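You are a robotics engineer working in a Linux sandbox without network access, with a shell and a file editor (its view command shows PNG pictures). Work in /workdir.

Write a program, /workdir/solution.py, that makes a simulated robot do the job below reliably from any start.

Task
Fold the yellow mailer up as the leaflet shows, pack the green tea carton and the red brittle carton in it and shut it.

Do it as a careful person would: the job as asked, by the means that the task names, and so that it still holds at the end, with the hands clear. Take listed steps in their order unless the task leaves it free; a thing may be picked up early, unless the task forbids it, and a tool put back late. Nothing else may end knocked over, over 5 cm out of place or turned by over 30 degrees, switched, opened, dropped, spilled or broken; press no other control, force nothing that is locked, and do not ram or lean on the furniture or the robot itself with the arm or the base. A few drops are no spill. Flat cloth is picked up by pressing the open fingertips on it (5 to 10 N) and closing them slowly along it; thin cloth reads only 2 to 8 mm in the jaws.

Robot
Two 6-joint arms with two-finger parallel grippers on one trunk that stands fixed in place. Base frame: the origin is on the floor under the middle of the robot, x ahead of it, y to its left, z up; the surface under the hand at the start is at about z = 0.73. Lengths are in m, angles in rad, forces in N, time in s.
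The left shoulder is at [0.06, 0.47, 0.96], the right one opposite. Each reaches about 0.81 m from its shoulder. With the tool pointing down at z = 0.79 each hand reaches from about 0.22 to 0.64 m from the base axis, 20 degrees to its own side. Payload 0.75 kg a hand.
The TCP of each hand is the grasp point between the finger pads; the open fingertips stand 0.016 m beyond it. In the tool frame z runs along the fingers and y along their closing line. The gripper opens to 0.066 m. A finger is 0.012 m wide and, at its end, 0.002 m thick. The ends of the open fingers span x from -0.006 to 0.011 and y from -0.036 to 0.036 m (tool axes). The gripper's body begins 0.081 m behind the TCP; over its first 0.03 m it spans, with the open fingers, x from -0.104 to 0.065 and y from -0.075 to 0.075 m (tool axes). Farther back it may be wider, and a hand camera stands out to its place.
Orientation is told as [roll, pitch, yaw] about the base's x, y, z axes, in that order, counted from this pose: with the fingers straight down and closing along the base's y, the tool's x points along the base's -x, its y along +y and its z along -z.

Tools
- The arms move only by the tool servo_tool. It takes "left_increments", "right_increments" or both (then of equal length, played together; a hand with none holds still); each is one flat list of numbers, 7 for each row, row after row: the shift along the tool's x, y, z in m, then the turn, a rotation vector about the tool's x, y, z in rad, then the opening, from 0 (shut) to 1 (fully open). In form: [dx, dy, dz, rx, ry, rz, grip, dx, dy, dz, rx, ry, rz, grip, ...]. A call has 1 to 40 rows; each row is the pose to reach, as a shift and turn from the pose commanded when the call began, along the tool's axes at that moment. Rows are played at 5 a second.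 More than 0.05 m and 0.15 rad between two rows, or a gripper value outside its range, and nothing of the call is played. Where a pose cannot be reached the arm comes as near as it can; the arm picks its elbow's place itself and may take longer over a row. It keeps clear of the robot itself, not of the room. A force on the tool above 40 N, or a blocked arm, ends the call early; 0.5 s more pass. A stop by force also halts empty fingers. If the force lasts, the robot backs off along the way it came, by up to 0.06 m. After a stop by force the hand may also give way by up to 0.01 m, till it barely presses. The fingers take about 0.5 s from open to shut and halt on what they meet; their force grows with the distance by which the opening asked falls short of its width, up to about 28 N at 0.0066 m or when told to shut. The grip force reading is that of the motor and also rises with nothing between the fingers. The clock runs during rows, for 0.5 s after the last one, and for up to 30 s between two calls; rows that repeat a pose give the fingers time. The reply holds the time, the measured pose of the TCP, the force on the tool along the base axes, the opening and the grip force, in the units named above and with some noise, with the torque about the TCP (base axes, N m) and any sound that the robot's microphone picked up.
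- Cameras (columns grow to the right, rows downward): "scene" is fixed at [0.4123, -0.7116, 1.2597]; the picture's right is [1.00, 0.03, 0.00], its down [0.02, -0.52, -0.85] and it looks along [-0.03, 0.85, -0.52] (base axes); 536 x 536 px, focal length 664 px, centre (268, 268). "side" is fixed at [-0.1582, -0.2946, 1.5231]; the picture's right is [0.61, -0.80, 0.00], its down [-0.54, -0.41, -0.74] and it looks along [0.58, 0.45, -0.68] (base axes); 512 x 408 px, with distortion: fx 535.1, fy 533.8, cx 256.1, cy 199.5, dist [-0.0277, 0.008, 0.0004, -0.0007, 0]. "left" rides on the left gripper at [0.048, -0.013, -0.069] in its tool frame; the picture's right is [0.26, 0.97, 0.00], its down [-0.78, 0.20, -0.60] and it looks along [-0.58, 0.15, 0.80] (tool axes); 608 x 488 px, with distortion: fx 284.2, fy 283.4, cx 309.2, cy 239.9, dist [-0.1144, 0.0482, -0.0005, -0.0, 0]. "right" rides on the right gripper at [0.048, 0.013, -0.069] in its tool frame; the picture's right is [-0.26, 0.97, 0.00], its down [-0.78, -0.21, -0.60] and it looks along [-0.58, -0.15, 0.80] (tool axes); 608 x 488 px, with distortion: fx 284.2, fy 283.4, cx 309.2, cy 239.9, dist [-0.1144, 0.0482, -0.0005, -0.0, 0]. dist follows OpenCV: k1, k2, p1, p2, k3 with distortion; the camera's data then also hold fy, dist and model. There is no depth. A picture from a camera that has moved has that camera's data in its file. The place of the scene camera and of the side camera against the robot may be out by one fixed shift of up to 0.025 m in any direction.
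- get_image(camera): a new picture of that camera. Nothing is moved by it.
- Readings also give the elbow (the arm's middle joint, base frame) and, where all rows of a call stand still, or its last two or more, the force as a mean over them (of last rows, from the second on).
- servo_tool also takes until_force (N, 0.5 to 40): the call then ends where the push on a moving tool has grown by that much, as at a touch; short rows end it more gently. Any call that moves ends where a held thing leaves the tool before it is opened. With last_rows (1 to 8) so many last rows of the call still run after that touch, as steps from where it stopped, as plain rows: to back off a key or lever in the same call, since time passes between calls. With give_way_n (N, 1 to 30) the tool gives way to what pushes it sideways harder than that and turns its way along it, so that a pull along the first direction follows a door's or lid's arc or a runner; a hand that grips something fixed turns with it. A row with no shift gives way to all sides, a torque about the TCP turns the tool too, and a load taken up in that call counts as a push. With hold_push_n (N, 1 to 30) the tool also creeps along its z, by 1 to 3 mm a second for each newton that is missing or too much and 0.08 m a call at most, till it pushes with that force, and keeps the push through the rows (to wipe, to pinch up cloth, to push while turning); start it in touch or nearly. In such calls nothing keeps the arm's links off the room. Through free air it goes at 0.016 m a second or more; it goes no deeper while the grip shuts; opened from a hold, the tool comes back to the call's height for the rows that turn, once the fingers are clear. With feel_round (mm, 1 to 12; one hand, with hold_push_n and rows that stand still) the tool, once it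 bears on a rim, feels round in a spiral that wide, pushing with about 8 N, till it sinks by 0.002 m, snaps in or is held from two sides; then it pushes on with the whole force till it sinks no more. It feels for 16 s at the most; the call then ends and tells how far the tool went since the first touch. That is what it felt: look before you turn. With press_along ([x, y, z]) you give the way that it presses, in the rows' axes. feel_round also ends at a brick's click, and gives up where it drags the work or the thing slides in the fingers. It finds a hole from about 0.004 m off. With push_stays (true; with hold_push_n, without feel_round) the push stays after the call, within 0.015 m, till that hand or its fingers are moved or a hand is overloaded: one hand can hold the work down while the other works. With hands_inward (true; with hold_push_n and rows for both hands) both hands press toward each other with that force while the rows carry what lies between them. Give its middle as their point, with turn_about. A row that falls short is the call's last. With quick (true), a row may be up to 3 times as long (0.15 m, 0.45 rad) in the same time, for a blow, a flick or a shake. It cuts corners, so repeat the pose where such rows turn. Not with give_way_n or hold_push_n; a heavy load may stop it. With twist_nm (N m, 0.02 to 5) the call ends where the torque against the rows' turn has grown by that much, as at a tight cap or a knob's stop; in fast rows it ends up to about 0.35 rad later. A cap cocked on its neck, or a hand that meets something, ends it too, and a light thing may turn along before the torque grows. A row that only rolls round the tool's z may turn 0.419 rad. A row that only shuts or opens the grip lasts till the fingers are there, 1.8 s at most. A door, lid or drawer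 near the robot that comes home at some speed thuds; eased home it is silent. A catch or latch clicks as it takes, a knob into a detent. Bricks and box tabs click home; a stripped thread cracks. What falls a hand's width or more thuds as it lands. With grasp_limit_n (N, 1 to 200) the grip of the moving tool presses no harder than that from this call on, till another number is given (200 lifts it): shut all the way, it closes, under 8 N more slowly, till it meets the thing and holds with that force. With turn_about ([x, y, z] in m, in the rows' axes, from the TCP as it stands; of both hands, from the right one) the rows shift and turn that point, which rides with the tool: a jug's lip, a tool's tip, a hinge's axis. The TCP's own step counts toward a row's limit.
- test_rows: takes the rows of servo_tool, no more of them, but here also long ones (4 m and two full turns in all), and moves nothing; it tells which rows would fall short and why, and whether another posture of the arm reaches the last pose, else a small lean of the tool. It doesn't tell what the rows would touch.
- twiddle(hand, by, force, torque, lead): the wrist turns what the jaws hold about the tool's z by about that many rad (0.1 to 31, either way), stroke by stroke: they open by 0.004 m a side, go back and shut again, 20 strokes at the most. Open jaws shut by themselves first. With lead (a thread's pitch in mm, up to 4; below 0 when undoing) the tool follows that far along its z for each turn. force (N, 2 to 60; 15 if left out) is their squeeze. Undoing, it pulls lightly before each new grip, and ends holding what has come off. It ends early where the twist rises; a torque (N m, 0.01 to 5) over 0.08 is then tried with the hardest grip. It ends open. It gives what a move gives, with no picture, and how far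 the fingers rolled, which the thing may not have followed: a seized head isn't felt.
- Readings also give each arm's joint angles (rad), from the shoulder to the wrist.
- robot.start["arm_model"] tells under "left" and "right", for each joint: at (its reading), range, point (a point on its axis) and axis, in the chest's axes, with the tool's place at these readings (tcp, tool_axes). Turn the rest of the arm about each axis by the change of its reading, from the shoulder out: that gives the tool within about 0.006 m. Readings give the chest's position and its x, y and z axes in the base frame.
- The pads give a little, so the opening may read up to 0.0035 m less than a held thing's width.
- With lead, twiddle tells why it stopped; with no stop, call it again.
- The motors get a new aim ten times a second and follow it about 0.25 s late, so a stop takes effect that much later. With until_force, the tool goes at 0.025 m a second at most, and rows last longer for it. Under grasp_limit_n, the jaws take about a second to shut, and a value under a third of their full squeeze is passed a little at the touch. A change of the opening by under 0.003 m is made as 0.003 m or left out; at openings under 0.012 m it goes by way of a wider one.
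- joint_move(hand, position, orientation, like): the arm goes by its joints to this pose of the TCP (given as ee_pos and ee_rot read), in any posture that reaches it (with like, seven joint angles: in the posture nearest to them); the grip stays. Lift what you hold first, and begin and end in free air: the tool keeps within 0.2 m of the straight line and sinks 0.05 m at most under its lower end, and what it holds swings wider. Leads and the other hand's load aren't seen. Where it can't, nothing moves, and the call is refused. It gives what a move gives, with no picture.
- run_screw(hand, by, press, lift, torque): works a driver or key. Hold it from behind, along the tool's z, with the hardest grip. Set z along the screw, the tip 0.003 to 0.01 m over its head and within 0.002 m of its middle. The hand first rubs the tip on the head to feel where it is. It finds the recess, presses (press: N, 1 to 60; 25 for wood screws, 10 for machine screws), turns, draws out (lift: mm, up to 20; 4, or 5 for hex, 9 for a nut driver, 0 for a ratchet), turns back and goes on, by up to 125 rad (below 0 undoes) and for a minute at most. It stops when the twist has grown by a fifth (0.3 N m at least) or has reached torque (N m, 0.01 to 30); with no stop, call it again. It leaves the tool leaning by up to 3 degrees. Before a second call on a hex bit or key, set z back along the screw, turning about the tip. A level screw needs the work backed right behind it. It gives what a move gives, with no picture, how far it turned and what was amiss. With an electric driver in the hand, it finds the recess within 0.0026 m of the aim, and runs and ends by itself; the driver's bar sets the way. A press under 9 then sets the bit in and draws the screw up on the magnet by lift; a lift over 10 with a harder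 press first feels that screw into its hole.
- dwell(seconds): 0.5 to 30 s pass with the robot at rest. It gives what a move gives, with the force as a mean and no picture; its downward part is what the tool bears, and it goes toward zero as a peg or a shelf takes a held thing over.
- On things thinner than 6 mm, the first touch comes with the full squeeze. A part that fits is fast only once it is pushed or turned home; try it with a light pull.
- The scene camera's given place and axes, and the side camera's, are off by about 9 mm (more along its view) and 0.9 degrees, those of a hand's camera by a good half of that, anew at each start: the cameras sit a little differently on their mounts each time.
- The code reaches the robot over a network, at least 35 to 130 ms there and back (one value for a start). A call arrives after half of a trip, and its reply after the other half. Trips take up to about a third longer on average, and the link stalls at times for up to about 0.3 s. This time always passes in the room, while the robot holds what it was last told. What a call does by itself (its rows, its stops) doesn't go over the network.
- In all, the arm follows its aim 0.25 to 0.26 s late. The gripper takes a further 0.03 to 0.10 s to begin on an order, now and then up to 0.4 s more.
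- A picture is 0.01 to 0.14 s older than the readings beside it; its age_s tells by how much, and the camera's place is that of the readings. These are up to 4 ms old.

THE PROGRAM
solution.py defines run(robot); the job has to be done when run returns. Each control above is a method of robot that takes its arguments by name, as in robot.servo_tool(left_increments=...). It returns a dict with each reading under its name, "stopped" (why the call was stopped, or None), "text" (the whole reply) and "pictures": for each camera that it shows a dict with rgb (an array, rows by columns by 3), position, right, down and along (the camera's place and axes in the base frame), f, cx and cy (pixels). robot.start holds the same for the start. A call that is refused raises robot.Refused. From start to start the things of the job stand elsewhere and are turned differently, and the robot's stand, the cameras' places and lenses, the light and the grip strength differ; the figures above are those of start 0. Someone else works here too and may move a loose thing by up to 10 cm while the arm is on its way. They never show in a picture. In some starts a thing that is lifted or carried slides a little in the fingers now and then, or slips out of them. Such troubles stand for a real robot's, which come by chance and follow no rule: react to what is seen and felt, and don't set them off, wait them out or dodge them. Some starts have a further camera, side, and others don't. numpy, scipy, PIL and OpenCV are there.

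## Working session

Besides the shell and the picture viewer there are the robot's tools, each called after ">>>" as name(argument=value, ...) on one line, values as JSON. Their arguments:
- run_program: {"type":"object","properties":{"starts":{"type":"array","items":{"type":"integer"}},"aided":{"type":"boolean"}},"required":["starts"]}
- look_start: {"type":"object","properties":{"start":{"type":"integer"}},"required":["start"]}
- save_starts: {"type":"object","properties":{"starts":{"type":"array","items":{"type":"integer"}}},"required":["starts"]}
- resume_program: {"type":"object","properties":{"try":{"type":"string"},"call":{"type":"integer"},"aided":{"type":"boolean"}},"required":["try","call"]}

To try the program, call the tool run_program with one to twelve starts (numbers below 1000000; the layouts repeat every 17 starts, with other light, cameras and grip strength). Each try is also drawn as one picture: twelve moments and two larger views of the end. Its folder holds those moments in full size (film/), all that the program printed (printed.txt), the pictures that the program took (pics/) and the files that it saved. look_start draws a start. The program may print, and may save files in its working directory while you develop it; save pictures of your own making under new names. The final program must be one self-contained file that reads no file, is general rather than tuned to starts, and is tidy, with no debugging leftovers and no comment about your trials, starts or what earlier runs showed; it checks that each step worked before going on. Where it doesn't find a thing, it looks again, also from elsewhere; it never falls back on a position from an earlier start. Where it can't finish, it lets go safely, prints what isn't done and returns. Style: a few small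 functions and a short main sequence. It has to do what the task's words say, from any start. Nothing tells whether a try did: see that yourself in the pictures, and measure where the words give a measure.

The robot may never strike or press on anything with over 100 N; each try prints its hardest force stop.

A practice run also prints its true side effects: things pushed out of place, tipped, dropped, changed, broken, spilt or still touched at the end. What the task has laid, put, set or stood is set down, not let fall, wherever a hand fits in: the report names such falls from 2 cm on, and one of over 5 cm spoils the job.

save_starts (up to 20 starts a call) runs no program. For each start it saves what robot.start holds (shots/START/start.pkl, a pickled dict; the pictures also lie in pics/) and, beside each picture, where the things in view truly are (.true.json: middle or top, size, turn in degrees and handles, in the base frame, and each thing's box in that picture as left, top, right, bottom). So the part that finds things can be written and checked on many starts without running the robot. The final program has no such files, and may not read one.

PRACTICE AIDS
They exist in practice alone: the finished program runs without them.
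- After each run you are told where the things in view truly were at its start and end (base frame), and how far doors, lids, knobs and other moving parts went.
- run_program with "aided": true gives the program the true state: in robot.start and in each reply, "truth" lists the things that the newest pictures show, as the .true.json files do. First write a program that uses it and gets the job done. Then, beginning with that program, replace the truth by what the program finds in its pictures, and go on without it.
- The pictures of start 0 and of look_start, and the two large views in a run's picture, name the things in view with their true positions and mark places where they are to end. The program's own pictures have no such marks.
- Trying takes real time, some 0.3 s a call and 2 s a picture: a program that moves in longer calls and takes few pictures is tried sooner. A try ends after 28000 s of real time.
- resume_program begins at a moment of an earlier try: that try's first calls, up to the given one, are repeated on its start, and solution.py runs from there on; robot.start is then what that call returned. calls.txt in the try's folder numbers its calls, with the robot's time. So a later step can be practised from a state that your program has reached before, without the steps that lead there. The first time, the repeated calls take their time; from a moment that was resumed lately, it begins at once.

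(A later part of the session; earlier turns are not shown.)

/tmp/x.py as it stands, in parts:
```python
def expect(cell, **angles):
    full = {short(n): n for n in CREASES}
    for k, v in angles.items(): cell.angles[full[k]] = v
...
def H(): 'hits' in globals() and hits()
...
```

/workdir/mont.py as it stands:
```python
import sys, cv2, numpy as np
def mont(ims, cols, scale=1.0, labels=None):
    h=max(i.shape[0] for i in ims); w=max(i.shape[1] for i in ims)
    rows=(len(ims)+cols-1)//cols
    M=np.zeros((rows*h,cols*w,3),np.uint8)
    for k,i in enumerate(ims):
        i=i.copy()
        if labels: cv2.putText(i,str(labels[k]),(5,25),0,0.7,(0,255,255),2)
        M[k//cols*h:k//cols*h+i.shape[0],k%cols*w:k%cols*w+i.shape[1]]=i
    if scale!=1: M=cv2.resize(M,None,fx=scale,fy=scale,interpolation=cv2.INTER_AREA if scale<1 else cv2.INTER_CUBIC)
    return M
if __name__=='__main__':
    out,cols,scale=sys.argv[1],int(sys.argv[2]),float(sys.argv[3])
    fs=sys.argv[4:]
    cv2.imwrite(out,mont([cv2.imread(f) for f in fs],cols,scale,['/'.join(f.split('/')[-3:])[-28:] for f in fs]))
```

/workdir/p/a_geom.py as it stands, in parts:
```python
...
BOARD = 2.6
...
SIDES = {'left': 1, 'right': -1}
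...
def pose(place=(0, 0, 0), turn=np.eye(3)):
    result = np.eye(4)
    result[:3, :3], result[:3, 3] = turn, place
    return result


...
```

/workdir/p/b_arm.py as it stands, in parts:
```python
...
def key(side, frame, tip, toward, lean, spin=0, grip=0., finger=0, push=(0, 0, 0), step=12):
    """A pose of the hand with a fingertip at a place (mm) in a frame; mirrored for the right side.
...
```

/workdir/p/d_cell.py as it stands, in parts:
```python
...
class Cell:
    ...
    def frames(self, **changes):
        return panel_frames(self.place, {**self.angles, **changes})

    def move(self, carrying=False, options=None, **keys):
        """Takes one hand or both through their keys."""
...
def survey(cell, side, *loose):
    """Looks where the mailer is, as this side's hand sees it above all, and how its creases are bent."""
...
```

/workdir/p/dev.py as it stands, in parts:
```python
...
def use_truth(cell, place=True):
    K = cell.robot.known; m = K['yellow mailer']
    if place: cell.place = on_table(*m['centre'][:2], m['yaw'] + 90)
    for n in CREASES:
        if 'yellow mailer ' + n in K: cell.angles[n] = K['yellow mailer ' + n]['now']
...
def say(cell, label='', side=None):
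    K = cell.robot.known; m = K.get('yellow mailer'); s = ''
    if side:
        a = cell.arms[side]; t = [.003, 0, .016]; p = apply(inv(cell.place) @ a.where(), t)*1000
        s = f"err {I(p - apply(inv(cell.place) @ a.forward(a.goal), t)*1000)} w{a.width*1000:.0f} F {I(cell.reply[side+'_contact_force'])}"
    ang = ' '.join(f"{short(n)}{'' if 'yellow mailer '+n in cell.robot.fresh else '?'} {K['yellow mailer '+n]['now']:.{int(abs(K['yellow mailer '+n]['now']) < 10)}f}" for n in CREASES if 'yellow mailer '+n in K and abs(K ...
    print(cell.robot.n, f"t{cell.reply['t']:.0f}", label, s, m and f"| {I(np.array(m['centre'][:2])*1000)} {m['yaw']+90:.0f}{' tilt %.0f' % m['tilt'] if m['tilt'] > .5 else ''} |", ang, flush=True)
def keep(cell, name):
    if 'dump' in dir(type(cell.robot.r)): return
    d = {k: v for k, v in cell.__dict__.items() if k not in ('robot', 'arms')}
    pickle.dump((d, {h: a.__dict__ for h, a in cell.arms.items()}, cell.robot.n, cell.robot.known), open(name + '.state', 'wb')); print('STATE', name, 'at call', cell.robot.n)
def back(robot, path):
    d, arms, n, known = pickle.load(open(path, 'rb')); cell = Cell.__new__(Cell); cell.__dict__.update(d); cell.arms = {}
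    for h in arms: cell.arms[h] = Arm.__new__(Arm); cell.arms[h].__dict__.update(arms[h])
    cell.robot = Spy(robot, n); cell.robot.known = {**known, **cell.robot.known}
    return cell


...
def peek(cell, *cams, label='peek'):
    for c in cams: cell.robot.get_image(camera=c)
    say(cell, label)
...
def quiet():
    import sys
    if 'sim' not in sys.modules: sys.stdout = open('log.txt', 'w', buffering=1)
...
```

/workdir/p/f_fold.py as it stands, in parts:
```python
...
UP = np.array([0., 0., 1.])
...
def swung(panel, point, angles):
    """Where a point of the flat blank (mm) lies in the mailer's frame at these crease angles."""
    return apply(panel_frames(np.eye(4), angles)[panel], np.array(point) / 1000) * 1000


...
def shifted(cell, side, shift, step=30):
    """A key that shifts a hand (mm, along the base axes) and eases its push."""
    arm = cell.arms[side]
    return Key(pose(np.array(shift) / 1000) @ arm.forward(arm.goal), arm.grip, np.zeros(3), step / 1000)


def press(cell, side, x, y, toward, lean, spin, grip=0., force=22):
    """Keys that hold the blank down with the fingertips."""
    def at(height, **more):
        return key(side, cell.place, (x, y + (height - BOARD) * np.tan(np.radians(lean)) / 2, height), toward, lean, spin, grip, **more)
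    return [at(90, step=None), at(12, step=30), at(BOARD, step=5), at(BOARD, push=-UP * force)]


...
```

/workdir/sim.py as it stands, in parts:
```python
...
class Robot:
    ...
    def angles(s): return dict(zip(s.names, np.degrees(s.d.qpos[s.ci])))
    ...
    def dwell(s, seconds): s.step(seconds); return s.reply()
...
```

View /workdir/runs/043_start9/film/08_512s.png

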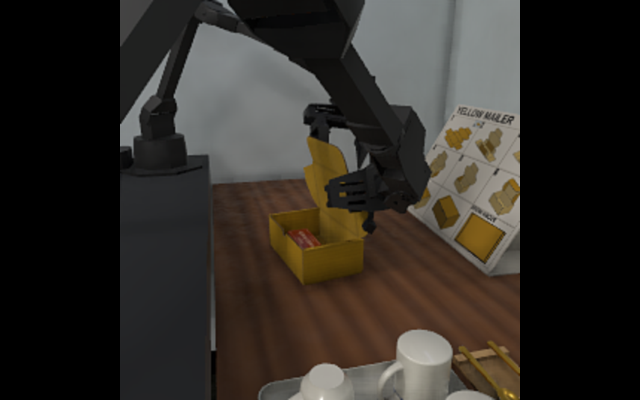

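```bash
cd /workdir && tail -28 runs/043_start9/calls.txt | cut -c1-220; cat rep.py
```

```text
251 501.4 s get_image
252 501.5 s get_image
253 501.5 s get_image
254 506.9 s servo_tool
255 511.5 s servo_tool
256 513.3 s servo_tool
257 514.8 s servo_tool
258 521.4 s servo_tool
259 524.2 s servo_tool
260 530.4 s servo_tool
261 533.0 s servo_tool
262 534.9 s servo_tool
263 535.0 s get_image
264 535.0 s get_image
265 535.1 s get_image
266 535.2 s get_image
267 539.6 s servo_tool
268 546.1 s servo_tool
269 547.7 s servo_tool
270 550.7 s servo_tool
271 556.3 s servo_tool
272 559.1 s servo_tool
273 561.5 s servo_tool
274 567.0 s dwell
275 567.0 s get_image
276 567.1 s get_image
277 567.1 s get_image
278 567.2 s get_image
"replica harness: python3 rep.py experiment.py 'code'"
import sim, sys, glob
for f in sorted(glob.glob('/workdir/p/[a-w]_*.py')) + ['/workdir/p/dev.py', sys.argv[1]]: exec(compile(open(f).read(), f, 'exec'))
def new(n=9, **k):
    global r, cell
    r = sim.Robot(n, **k); cell = Cell(Spy(r)); use_truth(cell); return cell
def save(name): pickle.dump((r.dump(), {h: a.__dict__ for h, a in cell.arms.items()}, {k: v for k, v in cell.__dict__.items() if k not in ('robot', 'arms')}), open(f'/workdir/v/{name}.rep', 'wb'))
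def load(name, **k):
    new(place=(.38, .12, 0), **k); x, arms, d = pickle.load(open(f'/workdir/v/{name}.rep', 'rb')); r.load(x); cell.__dict__.update(d); cell.robot.note(r.start)
    for h in arms: cell.arms[h].__dict__.update(arms[h])
    return cell
def put(name, x, y, yaw, z=0):
    r.d.joint(name).qpos[:] = [x, y, .74+z, np.cos(np.radians(yaw/2)), 0, 0, np.sin(np.radians(yaw/2))]; r.d.joint(name).qvel[:] = 0
def parked(): put('red brittle carton', .56, -.13, 0); put('green tea carton', .4, .56, 0)
def setup(place=(.367, .09, 0), latch=(), **ang):
    new(place=place); r.d.joint('base').qpos[:] = r.m.qpos0[:7]; r.d.qvel[:] = 0; r.d.qpos[r.ci] = 0; r.rest[:] = 0; parked(); full = {short(n): n for n in CREASES}
    for h in latch:
        for n, a in (('outer wall', 90), ('wall top', 90), ('inner wall', 90), ('front ear', 90), ('back ear', 90)): ang.setdefault(short(h + ' ' + n), a)
        r.d.eq_active[r.m.equality(h + ' tab').id] = 1
    for k, a in ang.items():
        i = r.names.index(full[k]); r.d.qpos[r.ci[i]] = np.radians(a); r.rest[:, i] = np.radians(a)
    r.step(.5); cell.robot.note(r.reply()); use_truth(cell); r.hits = {}
sheet = dict(n=250)
def hits(every=False):
    H = {}
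    for k, v in r.hits.items():
        k = '/'.join(short(n) if n in PANELS else n.replace('left ', 'l.').replace('right ', 'r.').replace('finger-1', 'f').replace('finger1', 'f') for n in k.split('/')); H[k] = max(H.get(k, -99), v)
    if H: print("   HITS", ' '.join(f'{k} {v:.0f}' if v >= 0 else f'{k} ~{-v:.0f}mm' for k, v in H.items()))
    r.hits = {}
try: exec(sys.argv[2])
finally:
    if r.frames: r.sheet(**sheet)
    else: cv2.imwrite('/workdir/v/s.png', np.zeros((8, 8, 3), 'u1'))
    hits()
```

```bash
cd /workdir && cat sim.py
```

```text
"Own rough replica of the cell, for designing motions."
import sys, pickle, numpy as np, mujoco, cv2
sys.path.insert(0, '/workdir/src')
from kin import *
from geo import start as load_start, truth as load_truth
from mont import mont
LID = 'lid'; TH = 2.6; cardmu = 0.45; LEAF = 0.61
def rect(x0, x1, y0, y1): return [(x0, y0), (x1, y0), (x1, y1), (x0, y1)]
def sym(P): return P + [(x, -y) for x, y in P]
PAN = {'base': (None, None, None, 0, rect(-56.5, 56.5, -93.2, 93.2)),
       'front wall': ('base', (-56.5, 0), (0, 1, 0), 180, rect(-121, -56.5, -90, 90)),
       'back wall': ('base', (56.5, 0), (0, -1, 0), 180, rect(56.5, 121.5, -90, 90)),
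       'lid': ('back wall', (121.5, 0), (0, -1, 0), 164, rect(121.5, 231.4, -82, 82)),
       'tuck flap': ('lid', (231.4, 0), (0, -1, 0), 155, sym([(231.4, 77.5), (269, 77.5), (279.5, 74.7), (287.2, 67), (290, 56.5)]))}
for side, s in (('left', 1), ('right', -1)):
    f = lambda P, m=1: [(m*x, s*y) for x, y in P]; ear = [(60, 90), (60, 138), (63, 142), (104, 142), (117, 117), (119, 90)]
    PAN[side+' front ear'] = ('front wall', (0, s*90), (s, 0, 0), 59, f(ear, -1))
    PAN[side+' back ear'] = ('back wall', (0, s*90), (s, 0, 0), 59, f(ear))
    PAN[side+' outer wall'] = ('base', (0, s*93.2), (s, 0, 0), 113, f(rect(-57.5, 57.5, 93.2, 158.3)))
    PAN[side+' wall top'] = (side+' outer wall', (0, s*158.3), (s, 0, 0), 108, f(rect(-53.8, 53.8, 158.3, 165)))
    PAN[side+' inner wall'] = (side+' wall top', (0, s*165), (s, 0, 0), 108, f([(-53.8, 165), (53.8, 165), (51, 228.4), (-51, 228.4)]))
    PAN[side+' lid wing'] = ('lid', (0, s*82), (s, 0, 0), 99, f([(124.6, 82), (127.5, 95), (134.6, 108), (147.8, 122), (170, 138), (205, 138), (224, 83)]))
KP = np.array([100, 265, 227, 40, 80, 20.]); FR = np.array([.006, .011, .007, .003, .002, .004]); BI = np.array([0, -.007, .002, 0, 0, 0])
S = lambda v: ' '.join(f'{x:.6g}' for x in np.ravel(v))
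def quat(R): return np.roll(Rot.from_matrix(R).as_quat(), 1)
FINGER = [(x, y, 16-h) for x, y, h in [(-1.7, 0, 0), (8.7, 0, 0), (-1.7, 2, 0), (8.7, 2, 0), (-28, 4.6, 60), (28.5, 4.6, 58), (-26, 24, 52), (26, 24, 52), (-28, 25.5, 62), (28.5, 25.5, 62),
          (-20, 6, 82), (20, 6, 82), (-20, 25.5, 82), (20, 25.5, 82), (-20, 6, 97), (20, 6, 97), (-20, 25.5, 97), (20, 25.5, 97)]]
MUGS = [.29,.31,.30,.29,.28,.25,.228,.285,.32,.32,.33,.31,.30,.31,.24,.30,.31]
def build(st, th, kc, mu, M=None, MUG=-.228):
    A = []; W = []; ACT = []; EQ = []; EX = []
    def panel(n):
        par, o, ax, L, P = PAN[n]; V = [(x, y, z) for x, y in P for z in (0, TH)]
        A.append(f'<mesh name="{n}" vertex="{S(np.array(V)/1000)}"/>'); k = kc*L/1000*57.3
        if par: j = f'<joint name="{n}" pos="{S(np.r_[o, TH/2]/1000)}" axis="{S(ax)}" stiffness="{3*k}" damping="{k*0.03}" armature="2e-5" frictionloss="1e-6" solreffriction="0.004 1" solimpfriction="0.999 0.9999 0.001" range="{-.1 if n == LID else -1.5} {1.92 if "inner" in n else 3.02}"/>'; pq = ''
        else: j = '<freejoint name="base"/>'; pq = f'pos="{S(M[:3, 3])}" quat="{S(quat(M[:3, :3]))}"'
        return f'<body name="{n}" {pq}>{j}<geom name="{n}" type="mesh" mesh="{n}" density="173" friction="{cardmu}" rgba="0.9 0.72 0.2 1"/>' + ''.join(panel(c) for c in PAN if PAN[c][0] == n) + '</body>'
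    W.append(panel('base'))
    for side, s in (('left', 1), ('right', -1)):
        EX += [(side+' outer wall', side+' inner wall')]
        EQ.append(f'<connect name="{side} tab" site1="{side} tab" site2="{side} slot" active="false" solref="0.01 1"/>')
        W[0] = W[0].replace(f'<geom name="{side} inner wall"', f'<site name="{side} tab" pos="0 {s*.2284} .0013"/><geom name="{side} tabs" type="box" pos="0 {s*.2295} .0013" size=".04 .0015 .0013" mass="0" contype="8" conaffinity="0" friction=".45" rgba="0.9 0.72 0.2 1"/><geom name="{side} inner wall"').replace('<geom name="base"', f'<site name="{side} slot" pos="0 {s*.0865} .003"/><geom name="base"')
    W[0] = W[0].replace('<geom name="base"', '<geom name="slots" type="box" pos="0 0 -.0024" size=".05 .0843 .005" mass="0" contype="0" conaffinity="8" friction=".45" rgba="0.9 0.72 0.2 1"/><geom name="base"')
    for n, size, m, col in (('green tea carton', (.0525, .022, .0095), .045, '0.1 0.5 0.3'), ('red brittle carton', (.055, .021, .0085), .075, '0.7 0.1 0.1')):
        t = th[n]; W.append(f'<body name="{n}" pos="{S([*t["centre"][:2], .73+size[2]])}" quat="{S(quat(exp([0, 0, np.radians(t["yaw"])])))}"><freejoint name="{n}"/><geom name="{n}" type="box" size="{S(size)}" mass="{m}" friction="0.38" rgba="{col} 1"/></body>')
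    for f in (1, -1): A.append(f'<mesh name="finger{f}" vertex="{S(np.array(FINGER)*[1, f, 1]/1000)}"/>')
    for h in ('left', 'right'):
        k = Kin(st, h); x = ''; ct = 2 if h == 'left' else 4; col = '0.35 0.35 0.5 1' if h == 'left' else '0.5 0.35 0.35 1'
        G = lambda n, t: f'<geom name="{h} {n}" {t} rgba="{col}" friction="{mu}" priority="1" mass="0.02" contype="{ct}" conaffinity="{7-ct}"/>'
        cap = lambda n, a, b, r: G(n, f'type="capsule" fromto="{S(a)} {S(b)}" size="{r}"')
        box = lambda n, x0, x1, y0, y1, h0, h1: G(n, f'type="box" pos="{S(np.array([x0+x1, y0+y1, 32-h0-h1])/2000)}" size="{S(np.array([x1-x0, y1-y0, h1-h0])/2000)}"')
        for i in range(6):
            x += f'<body name="{h}{i}" gravcomp="1"><inertial pos="{S(k.pt[min(i+1, 5)])}" mass="{[.8, .6, .3, .3, .15, .3][i]}" diaginertia=".001 .001 .001"/><joint name="{h}{i}" pos="{S(k.pt[i])}" axis="{S(k.ax[i])}" ref="{k.at[i]}" frictionloss="{FR[i]*KP[i]}" damping="{KP[i]*0.09}" armature="{KP[i]*0.002}" solreffriction="0.004 1" solimpfriction="0.99 0.999 0.001"/>'
            ACT.append(f'<position name="{h}{i}" joint="{h}{i}" kp="{KP[i]}"/>')
            if i == 1: x += cap('upper', k.pt[1], k.pt[2], .03)
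            if i == 3: x += cap('fore', k.pt[2], k.pt[4], .03)
        sy = -13 if h == 'left' else 13
        x += f'<body name="{h} tool" pos="{S(k.T0[:3, 3])}" quat="{S(quat(k.T0[:3, :3]))}" gravcomp="1">' + box('rail', -28, 28, -75, 75, 97, 115) + box('motor', -35, 15, -20, 20, 115, 200) + box('block', -112, -35, -22, 22, 113, 155) + box('cam', 28, 65, sy-12, sy+12, 85, 110)
        for f in (1, -1): x += f'<body name="{h} f{f}" gravcomp="1"><joint name="{h} f{f}" type="slide" axis="0 {f} 0" range="0 0.033" damping="30" armature="0.3"/>' + G(f'finger{f}', f'type="mesh" mesh="finger{f}"') + '</body>'
        EQ.append(f'<joint joint1="{h} f1" joint2="{h} f-1" solref="0.004 1" solimp="0.99 0.999 0.001"/>'); EX.append((f'{h} f1', f'{h} f-1'))
        ACT.append(f'<position name="{h} grip" joint="{h} f1" kp="17000" forcerange="-56 56"/>')
        W.append(x + '</body>'*7)
    return f'''<mujoco><compiler angle="radian"/><option timestep="0.002" integrator="implicitfast" cone="elliptic" impratio="20" noslip_iterations="3"/>
<default><geom solref="0.004 1" solimp="0.98 0.995 0.001"/></default><asset>{"".join(A)}</asset>
<worldbody><geom name="table" type="plane" pos="0 0 0.73" size="2 2 .1" friction="0.38" rgba="0.45 0.3 0.22 1"/><geom name="shelf" type="box" pos="0.02 0 0.815" size="0.14 0.6 0.018" rgba=".3 .3 .3 1"/><body pos="{LEAF} 0.135 0.73" euler="0 0 0.1"><body euler="0 0.44 0"><geom name="leaflet" type="box" pos="0.003 0 0.16" size="0.003 0.19 0.16" rgba=".5 .5 .5 1"/></body></body><body><geom name="tray" type="box" pos="0.4 {MUG-.07} 0.738" size="0.22 0.11 0.008" rgba=".5 .5 .5 1"/><geom name="mugs" type="box" pos="0.38 {MUG-.065} 0.77" size="0.12 0.065 0.04" rgba=".5 .5 .5 1"/></body>{"".join(W)}</worldbody>
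<contact>{"".join(f'<exclude body1="{a}" body2="{b}"/>' for a, b in EX)}</contact><equality>{"".join(EQ)}</equality><actuator>{"".join(ACT)}</actuator></mujoco>'''
class Refused(Exception): pass
class Robot:
    Refused = Refused
    def __init__(s, n=9, kc=0.018, mu=1.3, yld=23.5, place=None, keep=0.56):
        s.keep = keep
        st = load_start(n); th = load_truth(n); t = th['yellow mailer']; s.yld = np.radians(yld)
        mug = -.228 if place else -MUGS[n % 17]
        global LEAF; LEAF = .61 if place else max(.61, t['centre'][0] + .31)
        place = place or (*t['centre'][:2], t['yaw']+90)
        s.m = m = mujoco.MjModel.from_xml_string(build(st, th, kc, mu, pose([*place[:2], .73], exp([0, 0, np.radians(place[2])])), mug)); s.d = d = mujoco.MjData(m)
        s.kin = {h: Kin(st, h) for h in ('left', 'right')}; s.names = [n for n in PAN if n != 'base']
        s.ci = np.array([m.joint(n).qposadr[0] for n in s.names]); s.qi = {h: np.array([m.joint(f'{h}{i}').qposadr[0] for i in range(6)]) for h in s.kin}
        s.ai = {h: m.actuator(h+'0').id for h in s.kin}; s.cmd = {}; s.aim = {}; s.f = {}; s.g = {}; s.gf = {}
        for h, k in s.kin.items():
            s.aim[h] = k.at.copy(); s.f[h] = k.at.copy(); s.cmd[h] = k.T0; s.g[h] = 1.; s.gf[h] = 1.
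            d.joint(h+' f1').qpos = d.joint(h+' f-1').qpos = .033
        s.rest = np.zeros((2, len(s.ci))); s.frames = []; s.every = None; s.hits = {}; s.views = [(-150, 35), (-90, 5), (180, 10)]; s.calls = 0
        N = [m.geom(i).name for i in range(m.ngeom)]; arm = lambda n: n.split()[-1] in ('upper', 'fore', 'rail', 'motor', 'block', 'cam', 'finger1', 'finger-1')
        s.pairs = [(a, b) for a in range(m.ngeom) for b in range(m.ngeom) if arm(N[a]) and (not arm(N[b]) and N[b] != 'slots' and ('finger' not in N[a] or N[b] in ('shelf', 'leaflet', 'tray', 'mugs')) and 'upper' not in N[a] or arm(N[b]) and N[a][0] == 'l' and N[b][0] == 'r')]
        s.step(0.3); s.start = dict(st, **s.reply())
    def step(s, dt):
        m, d = s.m, s.d
        for _ in range(round(dt/0.01)):
            for h in s.kin:
                s.f[h] += (s.aim[h]-s.f[h])*0.08; d.ctrl[s.ai[h]:s.ai[h]+6] = s.f[h]-BI
                s.gf[h] += np.clip(s.g[h]-s.gf[h], -.02, .02); d.ctrl[s.ai[h]+6] = s.gf[h]*.033 - (.003 if s.gf[h] < 1e-6 else 0)
            q = d.qpos[s.ci]; a = np.abs(q); fast = np.sign(q)*np.clip(s.keep*(a-.21), 0, 9); slow = np.sign(q)*np.clip(s.keep*1.17*(a-.21), 0, 9)
            R = s.rest[0]; R = np.where(q > 0, np.maximum(R, fast), np.minimum(R, np.where(fast < 0, fast, R))); R = R + np.where(q > 0, np.maximum(slow-R, 0), 0)*0.01/3.5; R = np.minimum(R, q+s.yld*1.2)
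            s.rest = np.array([R, np.clip(s.rest[1], q-.0105, q+.0105)]); band = np.clip(.14*(R-.8), 0, .11); m.qpos_spring[s.ci] = (s.rest[0]-band+2*s.rest[1])/3; J = [m.joint(n).id for n in s.names] if not hasattr(s, 'J') else s.J; s.J = J; m.dof_frictionloss[m.jnt_dofadr[J]] = np.abs(band)*m.jnt_stiffness[J]/3+1e-7
            mujoco.mj_step(m, d, 5)
            for h in s.kin:
                e = m.equality(h+' tab').id
                if not d.eq_active[e] and np.linalg.norm(d.site(h+' tab').xpos-d.site(h+' slot').xpos) < .0015: d.eq_active[e] = 1; s.heard = 'heard: click, click'
        f = np.zeros(6)
        for i, (a, b) in enumerate(d.contact.geom):
            na, nb = m.geom(a).name, m.geom(b).name; arm = [n.split()[-1] in ('upper', 'fore', 'rail', 'motor', 'block', 'cam', 'finger1', 'finger-1') for n in (na, nb)]
            if any(arm): mujoco.mj_contactForce(m, d, i, f); key = f'{na}/{nb}'; s.hits[key] = max(s.hits.get(key, 0), f[0], 0)
        for a, b in s.pairs:
            if np.linalg.norm(d.geom_xpos[a]-d.geom_xpos[b]) < m.geom_rbound[a]+m.geom_rbound[b]+.012 or b == 0:
                x = mujoco.mj_geomDistance(m, d, a, b, .012, None)
                if 0 < x < .012: key = f'{m.geom(a).name}/{m.geom(b).name}'; s.hits[key] = max(s.hits.get(key, -99), -x*1000)
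        if s.every and d.time >= s.next: s.snap(); s.next = d.time + s.every - 1e-6
    def film(s, every): s.every = every; s.next = s.d.time
    def snap(s): s.frames.append((s.d.time, s.d.qpos.copy()))
    def T(s, n): b = s.d.body(n); return pose(b.xpos, b.xmat.reshape(3, 3))
    def angles(s): return dict(zip(s.names, np.degrees(s.d.qpos[s.ci])))
    def reply(s):
        d = s.d; r = dict(t=d.time, stopped=None, text=s.__dict__.pop('heard', ''))
        for h, k in s.kin.items():
            q = d.qpos[s.qi[h]]; T = k.fk(q); r[h+'_ee_pos'] = T[:3, 3]; r[h+'_ee_rot'] = to_rpy(T[:3, :3]); r[h+'_joint angles'] = np.insert(q, 2, 0)
            r[h+'_width'] = float(2*d.joint(h+' f1').qpos[0]); r[h+'_finger_force'] = abs(d.actuator(h+' grip').force[0])/2
            r[h+'_contact_force'] = (-np.linalg.pinv(k.jac(q).T) @ (KP*(s.f[h]-BI-q)))[:3].round(1)
        def ent(n, name, c):
            T = s.T(n); return dict(name=name, centre=(T @ np.r_[c, 1])[:3], yaw=np.degrees(np.arctan2(T[1, 0], T[0, 0])), tilt=np.degrees(np.arccos(min(1, T[2, 2]))))
        r['truth'] = [ent('base', 'yellow mailer', [0, 0, .0013])] + [ent(n, n, [0, 0, 0]) for n in ('green tea carton', 'red brittle carton')]
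        r['truth'][0]['yaw'] -= 90
        r['truth'] += [dict(name='yellow mailer '+n, now=a) for n, a in s.angles().items()]
        return r
    def servo_tool(s, left_increments=None, right_increments=None, grasp_limit_n=None, **kw):
        R = {h: np.reshape(r, (-1, 7)) for h, r in (('left', left_increments), ('right', right_increments)) if r is not None}; s.calls += 1
        for h, r in R.items():
            if len(r) > 40: raise Refused('rows')
            P = [np.eye(4)] + [pose(x[:3], exp(x[3:6])) for x in r]
            for a, b in zip(P, P[1:]):
                e = diff(a, b); roll = np.linalg.norm((inv(a) @ b)[:2, 2]) < 1e-4 and np.linalg.norm(e[:3]) < 1e-4
                if np.linalg.norm(e[:3]) > .05 or np.linalg.norm(e[3:]) > (.419 if roll else .15): raise Refused(f'step {e}')
            if grasp_limit_n: s.m.actuator(h+' grip').forcerange = np.array([-2, 2])*min(28, grasp_limit_n)
        C = dict(s.cmd)
        for i in range(len(next(iter(R.values())))):
            Q = {}
            for h, r in R.items():
                s.cmd[h] = C[h] @ pose(r[i, :3], exp(r[i, 3:6])); Q[h], e = s.kin[h].ik(s.cmd[h], s.aim[h]); s.g[h] = r[i, 6]
                if e > 1e-3: print('   SHORT', h, i, e)
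            for w in (.5, 1):
                for h in R: s.aim[h] = s.aim[h] + (Q[h]-s.aim[h])*w
                s.step(.1)
        for _ in range(6): s.step(.1)
        return s.reply()
    def dwell(s, seconds): s.step(seconds); return s.reply()
    def get_image(s, camera):
        p = dict(s.start['pictures'][camera]); C = pose(p['position'], Rot.from_matrix(np.array([p['right'], p['down'], p['along']]).T).as_matrix())
        if camera in s.kin: C = s.T(camera+' tool') @ inv(s.kin[camera].T0) @ C
        H, W = p['rgb'].shape[:2]; k = 2 if camera in s.kin else 1
        if camera not in _R:
            uv = (np.mgrid[:H//k, :W//k][::-1].reshape(2, -1).T+.5)*k-.5
            xy = cv2.undistortPoints(uv[:, None], np.array([[p['f'], 0, p['cx']], [0, p.get('fy', p['f']), p['cy']], [0, 0, 1.]]), np.array(p.get('dist', [0.]*5), float))[:, 0]
            _R[camera] = np.c_[xy, np.ones(len(xy))]
        rays = _R[camera] @ C[:3, :3].T; o = C[:3, 3]; m, d = s.m, s.d
        Z = np.where(rays[:, 2] < -1e-3, (.73-o[2])/np.minimum(rays[:, 2], -1e-3), 99); im = np.where((Z < 99)[:, None], [[95., 62, 44]], [[120., 120, 120]]); rn = rays/np.linalg.norm(rays, axis=1)[:, None]
        for g in range(1, m.ngeom):
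            if m.geom(g).name in (camera+' cam', 'slots') or m.geom(g).name.split()[-1] in ('fore', 'upper') and camera in s.kin and m.geom(g).name.startswith(camera): continue
            V = hull(m, g)[0] @ d.geom_xmat[g].reshape(3, 3).T + d.geom_xpos[g]; c = V.mean(0)-o; rad = np.linalg.norm(V-V.mean(0), axis=1).max(); dist = np.linalg.norm(c)
            ix = np.arange(len(rays)) if dist <= rad else np.flatnonzero(rn @ c > np.sqrt(dist**2-rad**2))
            if not len(ix): continue
            E = np.unique(ConvexHull(V).equations.round(6), axis=0); den = rays[ix] @ E[:, :3].T; t = -(E[:, :3] @ o + E[:, 3])/(den+1e-15)
            tin = np.where(den < 0, t, -9); face = tin.argmax(1); tin = tin.max(1); hit = (tin < np.where(den > 0, t, 99).min(1)) & (tin > 0) & (tin < Z[ix])
            col = m.geom_rgba[g, :3]*200 if m.geom_rgba[g, 0] > .6 or m.geom_rgba[g, 0] < .2 else np.full(3, 45.)
            Z[ix[hit]] = tin[hit]; im[ix[hit]] = col*(0.62+0.33*(E[face[hit], :3] @ [-.35, -.45, .8]))[:, None]
        p.update(rgb=cv2.resize(np.uint8(im).reshape(H//k, W//k, 3), (W, H)), position=C[:3, 3], right=C[:3, 0], down=C[:3, 1], along=C[:3, 2]); s.last = p['rgb']
        return dict(s.reply(), pictures={camera: p})
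    def dump(s):
        return pickle.dumps((s.d.qpos.copy(), s.d.qvel.copy(), s.d.time, s.d.eq_active.copy(), s.rest, s.m.actuator_forcerange.copy(), s.cmd, s.aim, s.f, s.g, s.gf))
    def load(s, x):
        s.d.qpos[:], s.d.qvel[:], s.d.time, s.d.eq_active[:], s.rest, s.m.actuator_forcerange[:], s.cmd, s.aim, s.f, s.g, s.gf = pickle.loads(x); mujoco.mj_forward(s.m, s.d); s.start = dict(s.start, **s.reply())
    def render(s, qpos, az, el, n=300, span=0.26, centre=(0, 0, 0.09)):
        m = s.m; d = mujoco.MjData(m); d.qpos[:] = qpos; mujoco.mj_kinematics(m, d); az, el = np.radians([az, el])
        u = np.array([np.cos(az)*np.cos(el), np.sin(az)*np.cos(el), np.sin(el)]); r = np.array([-np.sin(az), np.cos(az), 0]); up = np.cross(u, r)
        c = d.body('base').xpos*[1, 1, 0] + [0, 0, .73] + centre; Z = np.full((n, n), -9.); im = np.full((n, n, 3), (60, 75, 105), 'u1'); ID = np.zeros((n, n), int); k = 0
        Y, X = np.mgrid[:n, :n]
        for g in range(2, m.ngeom):
            if m.geom(g).name in ('leaflet', 'tray', 'mugs', 'slots'): continue
            V, F = hull(m, g); P = (V @ d.geom_xmat[g].reshape(3, 3).T + d.geom_xpos[g] - c) @ np.c_[r, -up, u]*(n/2/span) + [n/2, n/2, 0]
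            for f in F:
                p = P[f]; nn = np.cross(p[1]-p[0], p[2]-p[0]); nn /= np.linalg.norm(nn)+1e-12
                if nn[2] > -1e-3: continue
                x0, y0 = np.clip(p[:, :2].min(0), 0, n).astype(int); x1, y1 = np.clip(p[:, :2].max(0)+2, 0, n).astype(int)
                if x1 <= x0 or y1 <= y0: continue
                mk = np.zeros((y1-y0, x1-x0), 'u1'); cv2.fillConvexPoly(mk, ((p[:, :2]-[x0, y0])*16).astype('i4'), 1, shift=4); sl = np.s_[y0:y1, x0:x1]
                z = np.clip(p[0, 2] - (nn[0]*(X[sl]-p[0, 0]) + nn[1]*(Y[sl]-p[0, 1]))/nn[2], p[:, 2].min(), p[:, 2].max())/1000; w = (mk > 0) & (z > Z[sl])
                Z[sl][w] = z[w]; ID[sl][w] = g; im[sl][w] = 255*m.geom_rgba[g, 2::-1]*(0.55+0.45*abs(nn @ [.35, .55, .76]))
        im[(ID != np.roll(ID, 1, 0)) | (ID != np.roll(ID, 1, 1))] //= 2
        return im
    def sheet(s, out='v/s.png', views=None, cols=6, n=300, k=12, **kw):
        fr = s.frames if len(s.frames) <= k else [s.frames[i] for i in np.linspace(0, len(s.frames)-1, k).astype(int)]; views = views or s.views; ims = []; lab = []
        for a in range(0, len(fr), cols):
            for v in views:
                row = fr[a:a+cols]; ims += [s.render(q, *v, n=n, **kw) for t, q in row] + [np.zeros((n, n, 3), 'u1')]*(cols-len(row)); lab += [f'{t:.1f}' for t, q in row] + ['']*(cols-len(row))
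        cv2.imwrite('/workdir/'+out, mont(ims, cols, 1, lab))
_H = {}; _R = {}
from scipy.spatial import ConvexHull
def hull(m, g):
    from scipy.spatial import ConvexHull
    if g not in _H:
        t, z = m.geom_type[g], m.geom_size[g]
        if t == 7: i = m.geom_dataid[g]; V = m.mesh_vert[m.mesh_vertadr[i]:][:m.mesh_vertnum[i]].astype(float)
        elif t == 6: V = np.array([(a, b, c) for a in (-1, 1) for b in (-1, 1) for c in (-1, 1)])*z
        else: V = np.array([(z[0]*np.cos(a), z[0]*np.sin(a), c*(z[1]+z[0]*.7)) for a in np.arange(8)*np.pi/4 for c in (-1, 1)])
        H = ConvexHull(V); F = [f if np.cross(V[f[1]]-V[f[0]], V[f[2]]-V[f[0]]) @ e[:3] > 0 else f[::-1] for f, e in zip(H.simplices, H.equations)]; _H[g] = V, F
    return _H[g]
if __name__ == '__main__':
    import time; t = time.time(); r = Robot(); print(time.time()-t); r.step(3); print(time.time()-t, r.d.ncon); r.snap(); r.sheet(cols=1, n=400, span=.4); print(time.time()-t, r.reply()['truth'][:4])
```

```bash
cd /workdir && grep -h -E "over |ear over|swung|pried| up " runs/03[3-8]_start*/log.txt runs/042_start9/log.txt | cut -c1-150 | head -50
```

```text
63 t80 pried err -2,6,-7 w66 | 312,126 -3 | LLW 39
72 t106 swung err 12,6,4 w66 | 315,127 -4 tilt 2 | BW 99 lid 4.0 LLW 17 RFE 2.1 ROW 2.4
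103 t175 over err -119,1,-3 w66 | 379,125 -1 | 
59 t72 pried err -3,5,-8 w66 | 327,120 2 | LLW 40
68 t98 swung err 7,0,4 w66 | 331,121 0 | BW 102 lid 5.1 LLW 17
93 t163 over err 2,2,-1 w66 | 379,126 -1 | 
112 t217 over err -5,-3,5 w66 | 375,124 -1 | FW 149 LFE -29 RFE -29
119 t237 over err 13,0,13 w0 | 375,124 0 | FW? 86 BW 140 LFE -11 LBE -8.0 RFE -11 RBE -8.0
127 t260 ear over err 1,-1,1 w0 | 372,124 0 | BW 70 LBE 158
130 t275 ear over err 3,0,1 w0 | 372,124 0 | LFE 148
139 t294 up err 4,4,1 w66 | 371,121 0 | LFE 90 LOW 90 LWT 23 LIW 12
158 t338 ear over err -4,20,33 w0 | 361,139 5 | RBE 131 ROW 0.2
161 t353 ear over err 1,15,30 w0 | 361,139 5 | RFE 160
170 t372 up err -1,9,30 w66 | 360,145 6 | RBE 91 ROW 90 RWT 15 RIW 13
112 t217 over err -3,-4,6 w66 F -8,7,12 | 386,121 -4 | FW 144 LFE -15 RFE -15
112 t218 over err -5,-3,5 w66 F -9,8,12 | 373,124 0 | FW 150 LFE -40 RFE -40 ROW 0.0
121 t245 over err 12,0,14 w0 F 6,1,6 | 365,125 3 | BW 140 LBE -7.6 RBE -7.6
129 t269 ear over err 1,-1,2 w0 F -4,4,4 | 362,125 3 | BW 73 LBE 155
132 t284 ear over err 3,0,0 w0 F 2,1,1 | 368,119 1 | LFE 149
141 t302 up err 2,2,1 w66 F -5,6,4 | 366,117 1 | LFE 90 LBE 92 LOW 90 LWT 25 LIW 12
160 t347 ear over err -2,3,2 w0 F -5,-6,4 | 359,127 4 | RBE 146
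163 t362 ear over err 3,0,3 w0 F -3,-6,3 | 359,128 4 | RFE 144
172 t380 up err 4,-4,3 w66 F -5,-10,3 | 359,133 5 | RFE 90 RBE 92 ROW 90 RWT 19 RIW 12
112 t217 over err -5,-3,5 w66 F -10,7,12 | 374,125 0 | FW 150 LFE -39 RFE -39
121 t242 over err 13,0,11 w0 F 9,-1,2 | 373,125 0 | BW 140 LBE -8.2 RBE -8.2
129 t266 ear over err 0,-2,1 w0 F -4,2,4 | 370,126 0 | BW 71 LBE 159
132 t281 ear over err 3,2,0 w0 F 4,1,-3 | 375,121 -2 | LFE 153
141 t300 up err 3,3,1 w66 F -4,6,4 | 374,119 -2 | LOW 90 LWT 25 LIW 12
165 t356 ear over err -3,3,2 w0 F -5,-7,3 | 367,120 -1 | BW 73 RBE 147
168 t371 ear over err 4,0,2 w0 F -2,-7,5 | 367,120 -1 | RFE 153
177 t390 up err 5,-3,2 w66 F -5,-10,4 | 368,124 0 | RBE 92 ROW 90 RWT 21 RIW 12
167 t363 ear over err -3,2,1 w0 F -4,-5,4 | 372,116 -2 | RBE 151
170 t378 ear over err 4,0,3 w0 F -2,-6,4 | 372,116 -2 | RFE 154
179 t396 up err 4,-3,3 w66 F -6,-10,4 | 372,117 -1 | RBE 90 ROW 90 RWT 28 RIW 12
```

```bash
cd /workdir
cp p/h_shut.py v/h_shut_old.py
cat > p/h_shut.py <<'EOF'


# ---------------------------------------------------------------- shutting

def behind_box(cell, x=0., y=0., **more):
    return key('right', cell.place, (61 + x, 32 + y, 52 + y / 3), -112, 52, -108, **more)


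def back_box(cell):
    """Keys that put the right fingers behind the box."""
    return [behind_box(cell, 25, 130, step=None), behind_box(cell, 14, 10, step=25), behind_box(cell, step=6)]


def leave_box(cell):
    return [behind_box(cell, 14, 10, step=8), behind_box(cell, 25, 130, step=25)]


def fold_tuck(cell, angle=118):
    """Pinches the tuck flap from the side and turns it about its crease."""
    def at(turn, grip=0., back=0., step=12):
        held = key('left', cell.frames(**{'tuck flap': turn})['tuck flap'], (258, 40, BOARD / 2), -108, 90, 0, grip, step=step)
        return held._replace(pose=held.pose @ pose((0, 0, -back / 1000)))
    now = cell.angles['tuck flap']
    cell.move(left=[at(now, 1, 70, None), at(now, 1, step=20)], right=back_box(cell)); say(cell, 'backed', 'right')
    cell.move(left=[at(now, grip) for grip in (0.6, 0.3, 0, 0, 0)]); say(cell, 'pinched', 'left')
    for part in np.array_split(np.linspace(now, angle, 12)[1:], SLICES):
        cell.move(left=[at(turn) for turn in part]); say(cell, 'twist', 'left')
    way = [at(angle)] * 8 + [at(turn) for turn in np.linspace(angle, angle / 2, 6)]
    cell.move(left=way + [at(angle / 2, grip) for grip in (0.3, 0.6, 0.6)] + [at(angle / 2, 0.6, 80, 25)], right=leave_box(cell)); say(cell, 'tuck free', 'left')


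def fold_wings(cell, angle=108, low=54):
    """Pushes both wings in at once, with the sloping fingers on their tips, and lowers the lid by them."""
    def at(side, lid, turn, shift=(0, 0, 0), step=8):
        slope, turn = np.radians(max(turn, 55)), np.radians(turn)
        y, z = 56 * np.array([np.cos(turn), np.sin(turn)]) - (15 + 4j) .real * np.array([np.cos(slope), np.sin(slope)]) + 5 * np.array([np.sin(slope), -np.cos(slope)])
        return key(side, cell.place, swung('lid', (192, 82 + y, z), {**cell.angles, 'lid': lid}) + shift, -72, 53, 180, step=step)
    now = cell.angles['lid']
    cell.move(**{side: [at(side, now, 0, (20, 60, 0), None), at(side, now, 0, (20, 0, 0), 20), at(side, now, 0)] for side in SIDES}); say(cell, 'at wings', 'left')
    for part in np.array_split(np.linspace(0, angle, 13), SLICES):
        cell.move(**{side: [at(side, now + np.interp(turn, (0, 10, 90), (0, 8, 12)), turn) for turn in part] for side in SIDES}); say(cell, 'wings', 'left'); say(cell, 'wings', 'right')
    for part in np.array_split(np.linspace(now + 12, low, 8), SLICES):
        cell.move(**{side: [at(side, lid, angle) for lid in part] for side in SIDES}); say(cell, 'lowered', 'left')
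    cell.move(**{side: [at(side, low, angle)] * 10 + [at(side, low, angle, (0, 25, 0)), at(side, low, angle, (0, 90, 60), 25)] for side in SIDES}); say(cell, 'wings free', 'left')


def steer_tuck(cell, deepest=124):
    """Bends the tuck flap with a fingertip until its edge is behind the front wall, and draws it down there."""
    def at(lid, tuck, gap=3., step=7):
        tip = swung('tuck flap', (272, 5, -gap), {**cell.angles, 'lid': lid, 'tuck flap': tuck})
        return key('left', cell.place, tip, -45, 52, -90, step=step)
    lid, tuck = cell.angles['lid'], cell.angles['tuck flap']
    cell.move(left=[at(lid, tuck, 50, None), at(lid, tuck, 12, 20)], right=back_box(cell)); say(cell, 'backed', 'right')
    for part in np.array_split(np.linspace(0, 1, 10), SLICES):
        cell.move(left=[at(lid + share * (52 - lid), tuck + share * (deepest - tuck)) for share in part]); say(cell, 'bent', 'left')
    cell.move(left=[at(60, deepest), at(67, deepest - 4)]); say(cell, 'in', 'left'); say(cell, 'in', 'right')
    cell.move(left=[at(67, 100, 10, 5), shifted(cell, 'left', (-40, 0, 40))]); say(cell, 'off', 'left')


def press_lid(cell):
    def at(lid, gap=3., **more):
        return key('left', cell.place, swung('lid', (212, 5, -gap), {**cell.angles, 'lid': lid}), -45, 40, -90, **{'step': 8, **more})
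    cell.move(left=[at(60, 25, step=25), at(66), at(74), at(82), at(90)], right=leave_box(cell)); say(cell, 'down', 'left')
    cell.move(left=[at(90, push=-UP * 8)] * 30); say(cell, 'pressed', 'left')
    cell.move(left=[at(90), at(90, 15, step=4), at(90, 90, step=25)]); say(cell, 'off', 'left')
EOF
sed -i 's/(15 + 4j) .real/15/' p/h_shut.py
cat > p/x20.py <<'EOF'
SLICES = 3
def angles_true(cell): use_truth(cell, False)
def s_close(cell):
    fold_tuck(cell); H(); expect(cell, TF=58); survey(cell, 'left'); keep(cell, 'tuck')
    fold_wings(cell); H(); expect(cell, LLW=88, RLW=88, lid=45); survey(cell, 'left'); keep(cell, 'wings'); angles_true(cell)
    steer_tuck(cell); H(); press_lid(cell); H(); cell.robot.dwell(seconds=5); peek(cell, 'scene', 'side', 'left', 'right')
def run(robot):
    quiet(); s_close(back(robot, '/workdir/runs/042_start9/packed.state'))
EOF
cat p/x13.py p/x20.py > /tmp/x.py; time python3 rep.py /tmp/x.py "load('packed'); say(cell); r.film(1.5); s_close(cell); sheet.update(k=18, views=[(-150,25),(90,5)])"
```

```text
0 t169   | 351,61 2 | FW 86 BW 81 LFE 89 LBE 89 LOW 89 LWT 91 LIW 89 RFE 89 RBE 89 ROW 89 RWT 90 RIW 89
1 t173 backed err 15,-3,17 w-2 F 21,9,3 | 339,91 5 | lid 3.0 RLW 2.7
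2 t175 pinched err 0,0,-1 w1 F -7,6,5 | 337,106 -2 tilt 1 | lid -5.8 TF 6.5 LLW 4.6 RLW -1.4
3 t177 twist err -2,2,-3 w2 F 8,0,-5 | 333,107 -3 tilt 1 | TF 50 LLW 0.2 RLW -5.3
4 t179 twist err 3,3,0 w2 F 1,4,10 | 343,113 -6 tilt 1 | TF 89
5 t181 twist err 4,4,2 w2 F -9,6,13 | 351,118 -10 tilt 4 | lid 2.9 TF 118 RLW -13
6 t187 tuck free err 0,0,0 w40 F 10,-6,-10 | 360,93 6 | lid 8.0 TF 57 RLW -2.6
   HITS RLW/r.f 6 r.rail/RLW 16 l.block/LLW 20 TF/l.f 43 r.block/TF ~12mm l.rail/LLW ~5mm l.rail/LOW ~2mm l.rail/LWT ~0mm l.rail/LIW ~2mm l.rail/LFE ~9mm lid/l.f 8
10   SEE 166 0.64 359,92,6 moved 8,32,4 vs 0,-1,0 BW 86(81) lid 1(8) TF 62(57) LWT 103(90) LIW 84(89) RFE 102(89) RBE 96(89)
11 t191 at wings err 0,0,0 w-2 F 13,-1,-7 | 359,93 6 | 
12 t194 wings err 1,1,0 w-2 F 13,0,-8 | 356,92 6 | lid 17 LLW 26 RLW 25
12 t194 wings err 2,-2,0 w-2 F 13,7,-5 | 356,92 6 | 
13 t196 wings err 2,1,1 w-2 F 8,1,0 | 352,92 6 | LLW 68 RLW 63
13 t196 wings err 3,-3,1 w-2 F -4,-8,6 | 352,92 6 | 
14 t197 wings err 2,2,0 w-2 F -10,11,10 | 352,92 6 tilt 1 | LLW 104 RLW 103
14 t197 wings err 2,-2,0 w-2 F -10,-15,6 | 352,92 6 tilt 1 | 
15 t199 lowered err 1,2,0 w-2 F 1,4,14 | 352,92 6 | lid 30
16 t201 lowered err 1,2,-1 w-2 F 2,4,14 | 352,92 6 | lid 48
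17 t202 lowered err 1,2,-1 w-2 F 3,3,13 | 353,92 6 | lid 59
18 t206 wings free err 0,0,0 w-2 F 11,-8,-13 | 352,92 6 | lid 49 LLW 87 RLW 87
   HITS RLW/r.f 2 LLW/l.f 2
22   SEE 161 0.60 351,92,6 moved -9,-1,1 vs -1,0,0 lid 49 LWT 102(90) LIW 85(89) RFE 103(89) RBE 96(89) RWT 93(89)Traceback (most recent call last):
  File "/workdir/rep.py", line 30, in <module>
    try: exec(sys.argv[2])
         ~~~~^^^^^^^^^^^^^
  File "<string>", line 1, in <module>
  File "/tmp/x.py", line 58, in s_close
    steer_tuck(cell); H(); press_lid(cell); H(); cell.robot.dwell(seconds=5); peek(cell, 'scene', 'side', 'left', 'right')
    ~~~~~~~~~~^^^^^^
  File "/workdir/p/h_shut.py", line 53, in steer_tuck
    cell.move(left=[at(lid, tuck, 50, None), at(lid, tuck, 12, 20)], right=back_box(cell)); say(cell, 'backed', 'right')
    ~~~~~~~~~^^^^^^^^^^^^^^^^^^^^^^^^^^^^^^^^^^^^^^^^^^^^^^^^^^^^^^^^^^^^^^^^^^^^^^^^^^^^^
  File "/workdir/p/d_cell.py", line 26, in move
    routes = {side: self.arms[side].route(way) for side, way in keys.items()}
                    ~~~~~~~~~~~~~~~~~~~~~^^^^^
  File "/workdir/p/b_arm.py", line 96, in route
    raise Trouble(f'the {self.side} hand cannot reach {key.pose[:3, 3].round(3)}')
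Trouble: the right hand cannot reach [0.4 0.  0.8]

real	0m19.891s
user	0m21.598s
sys	0m0.261s
```

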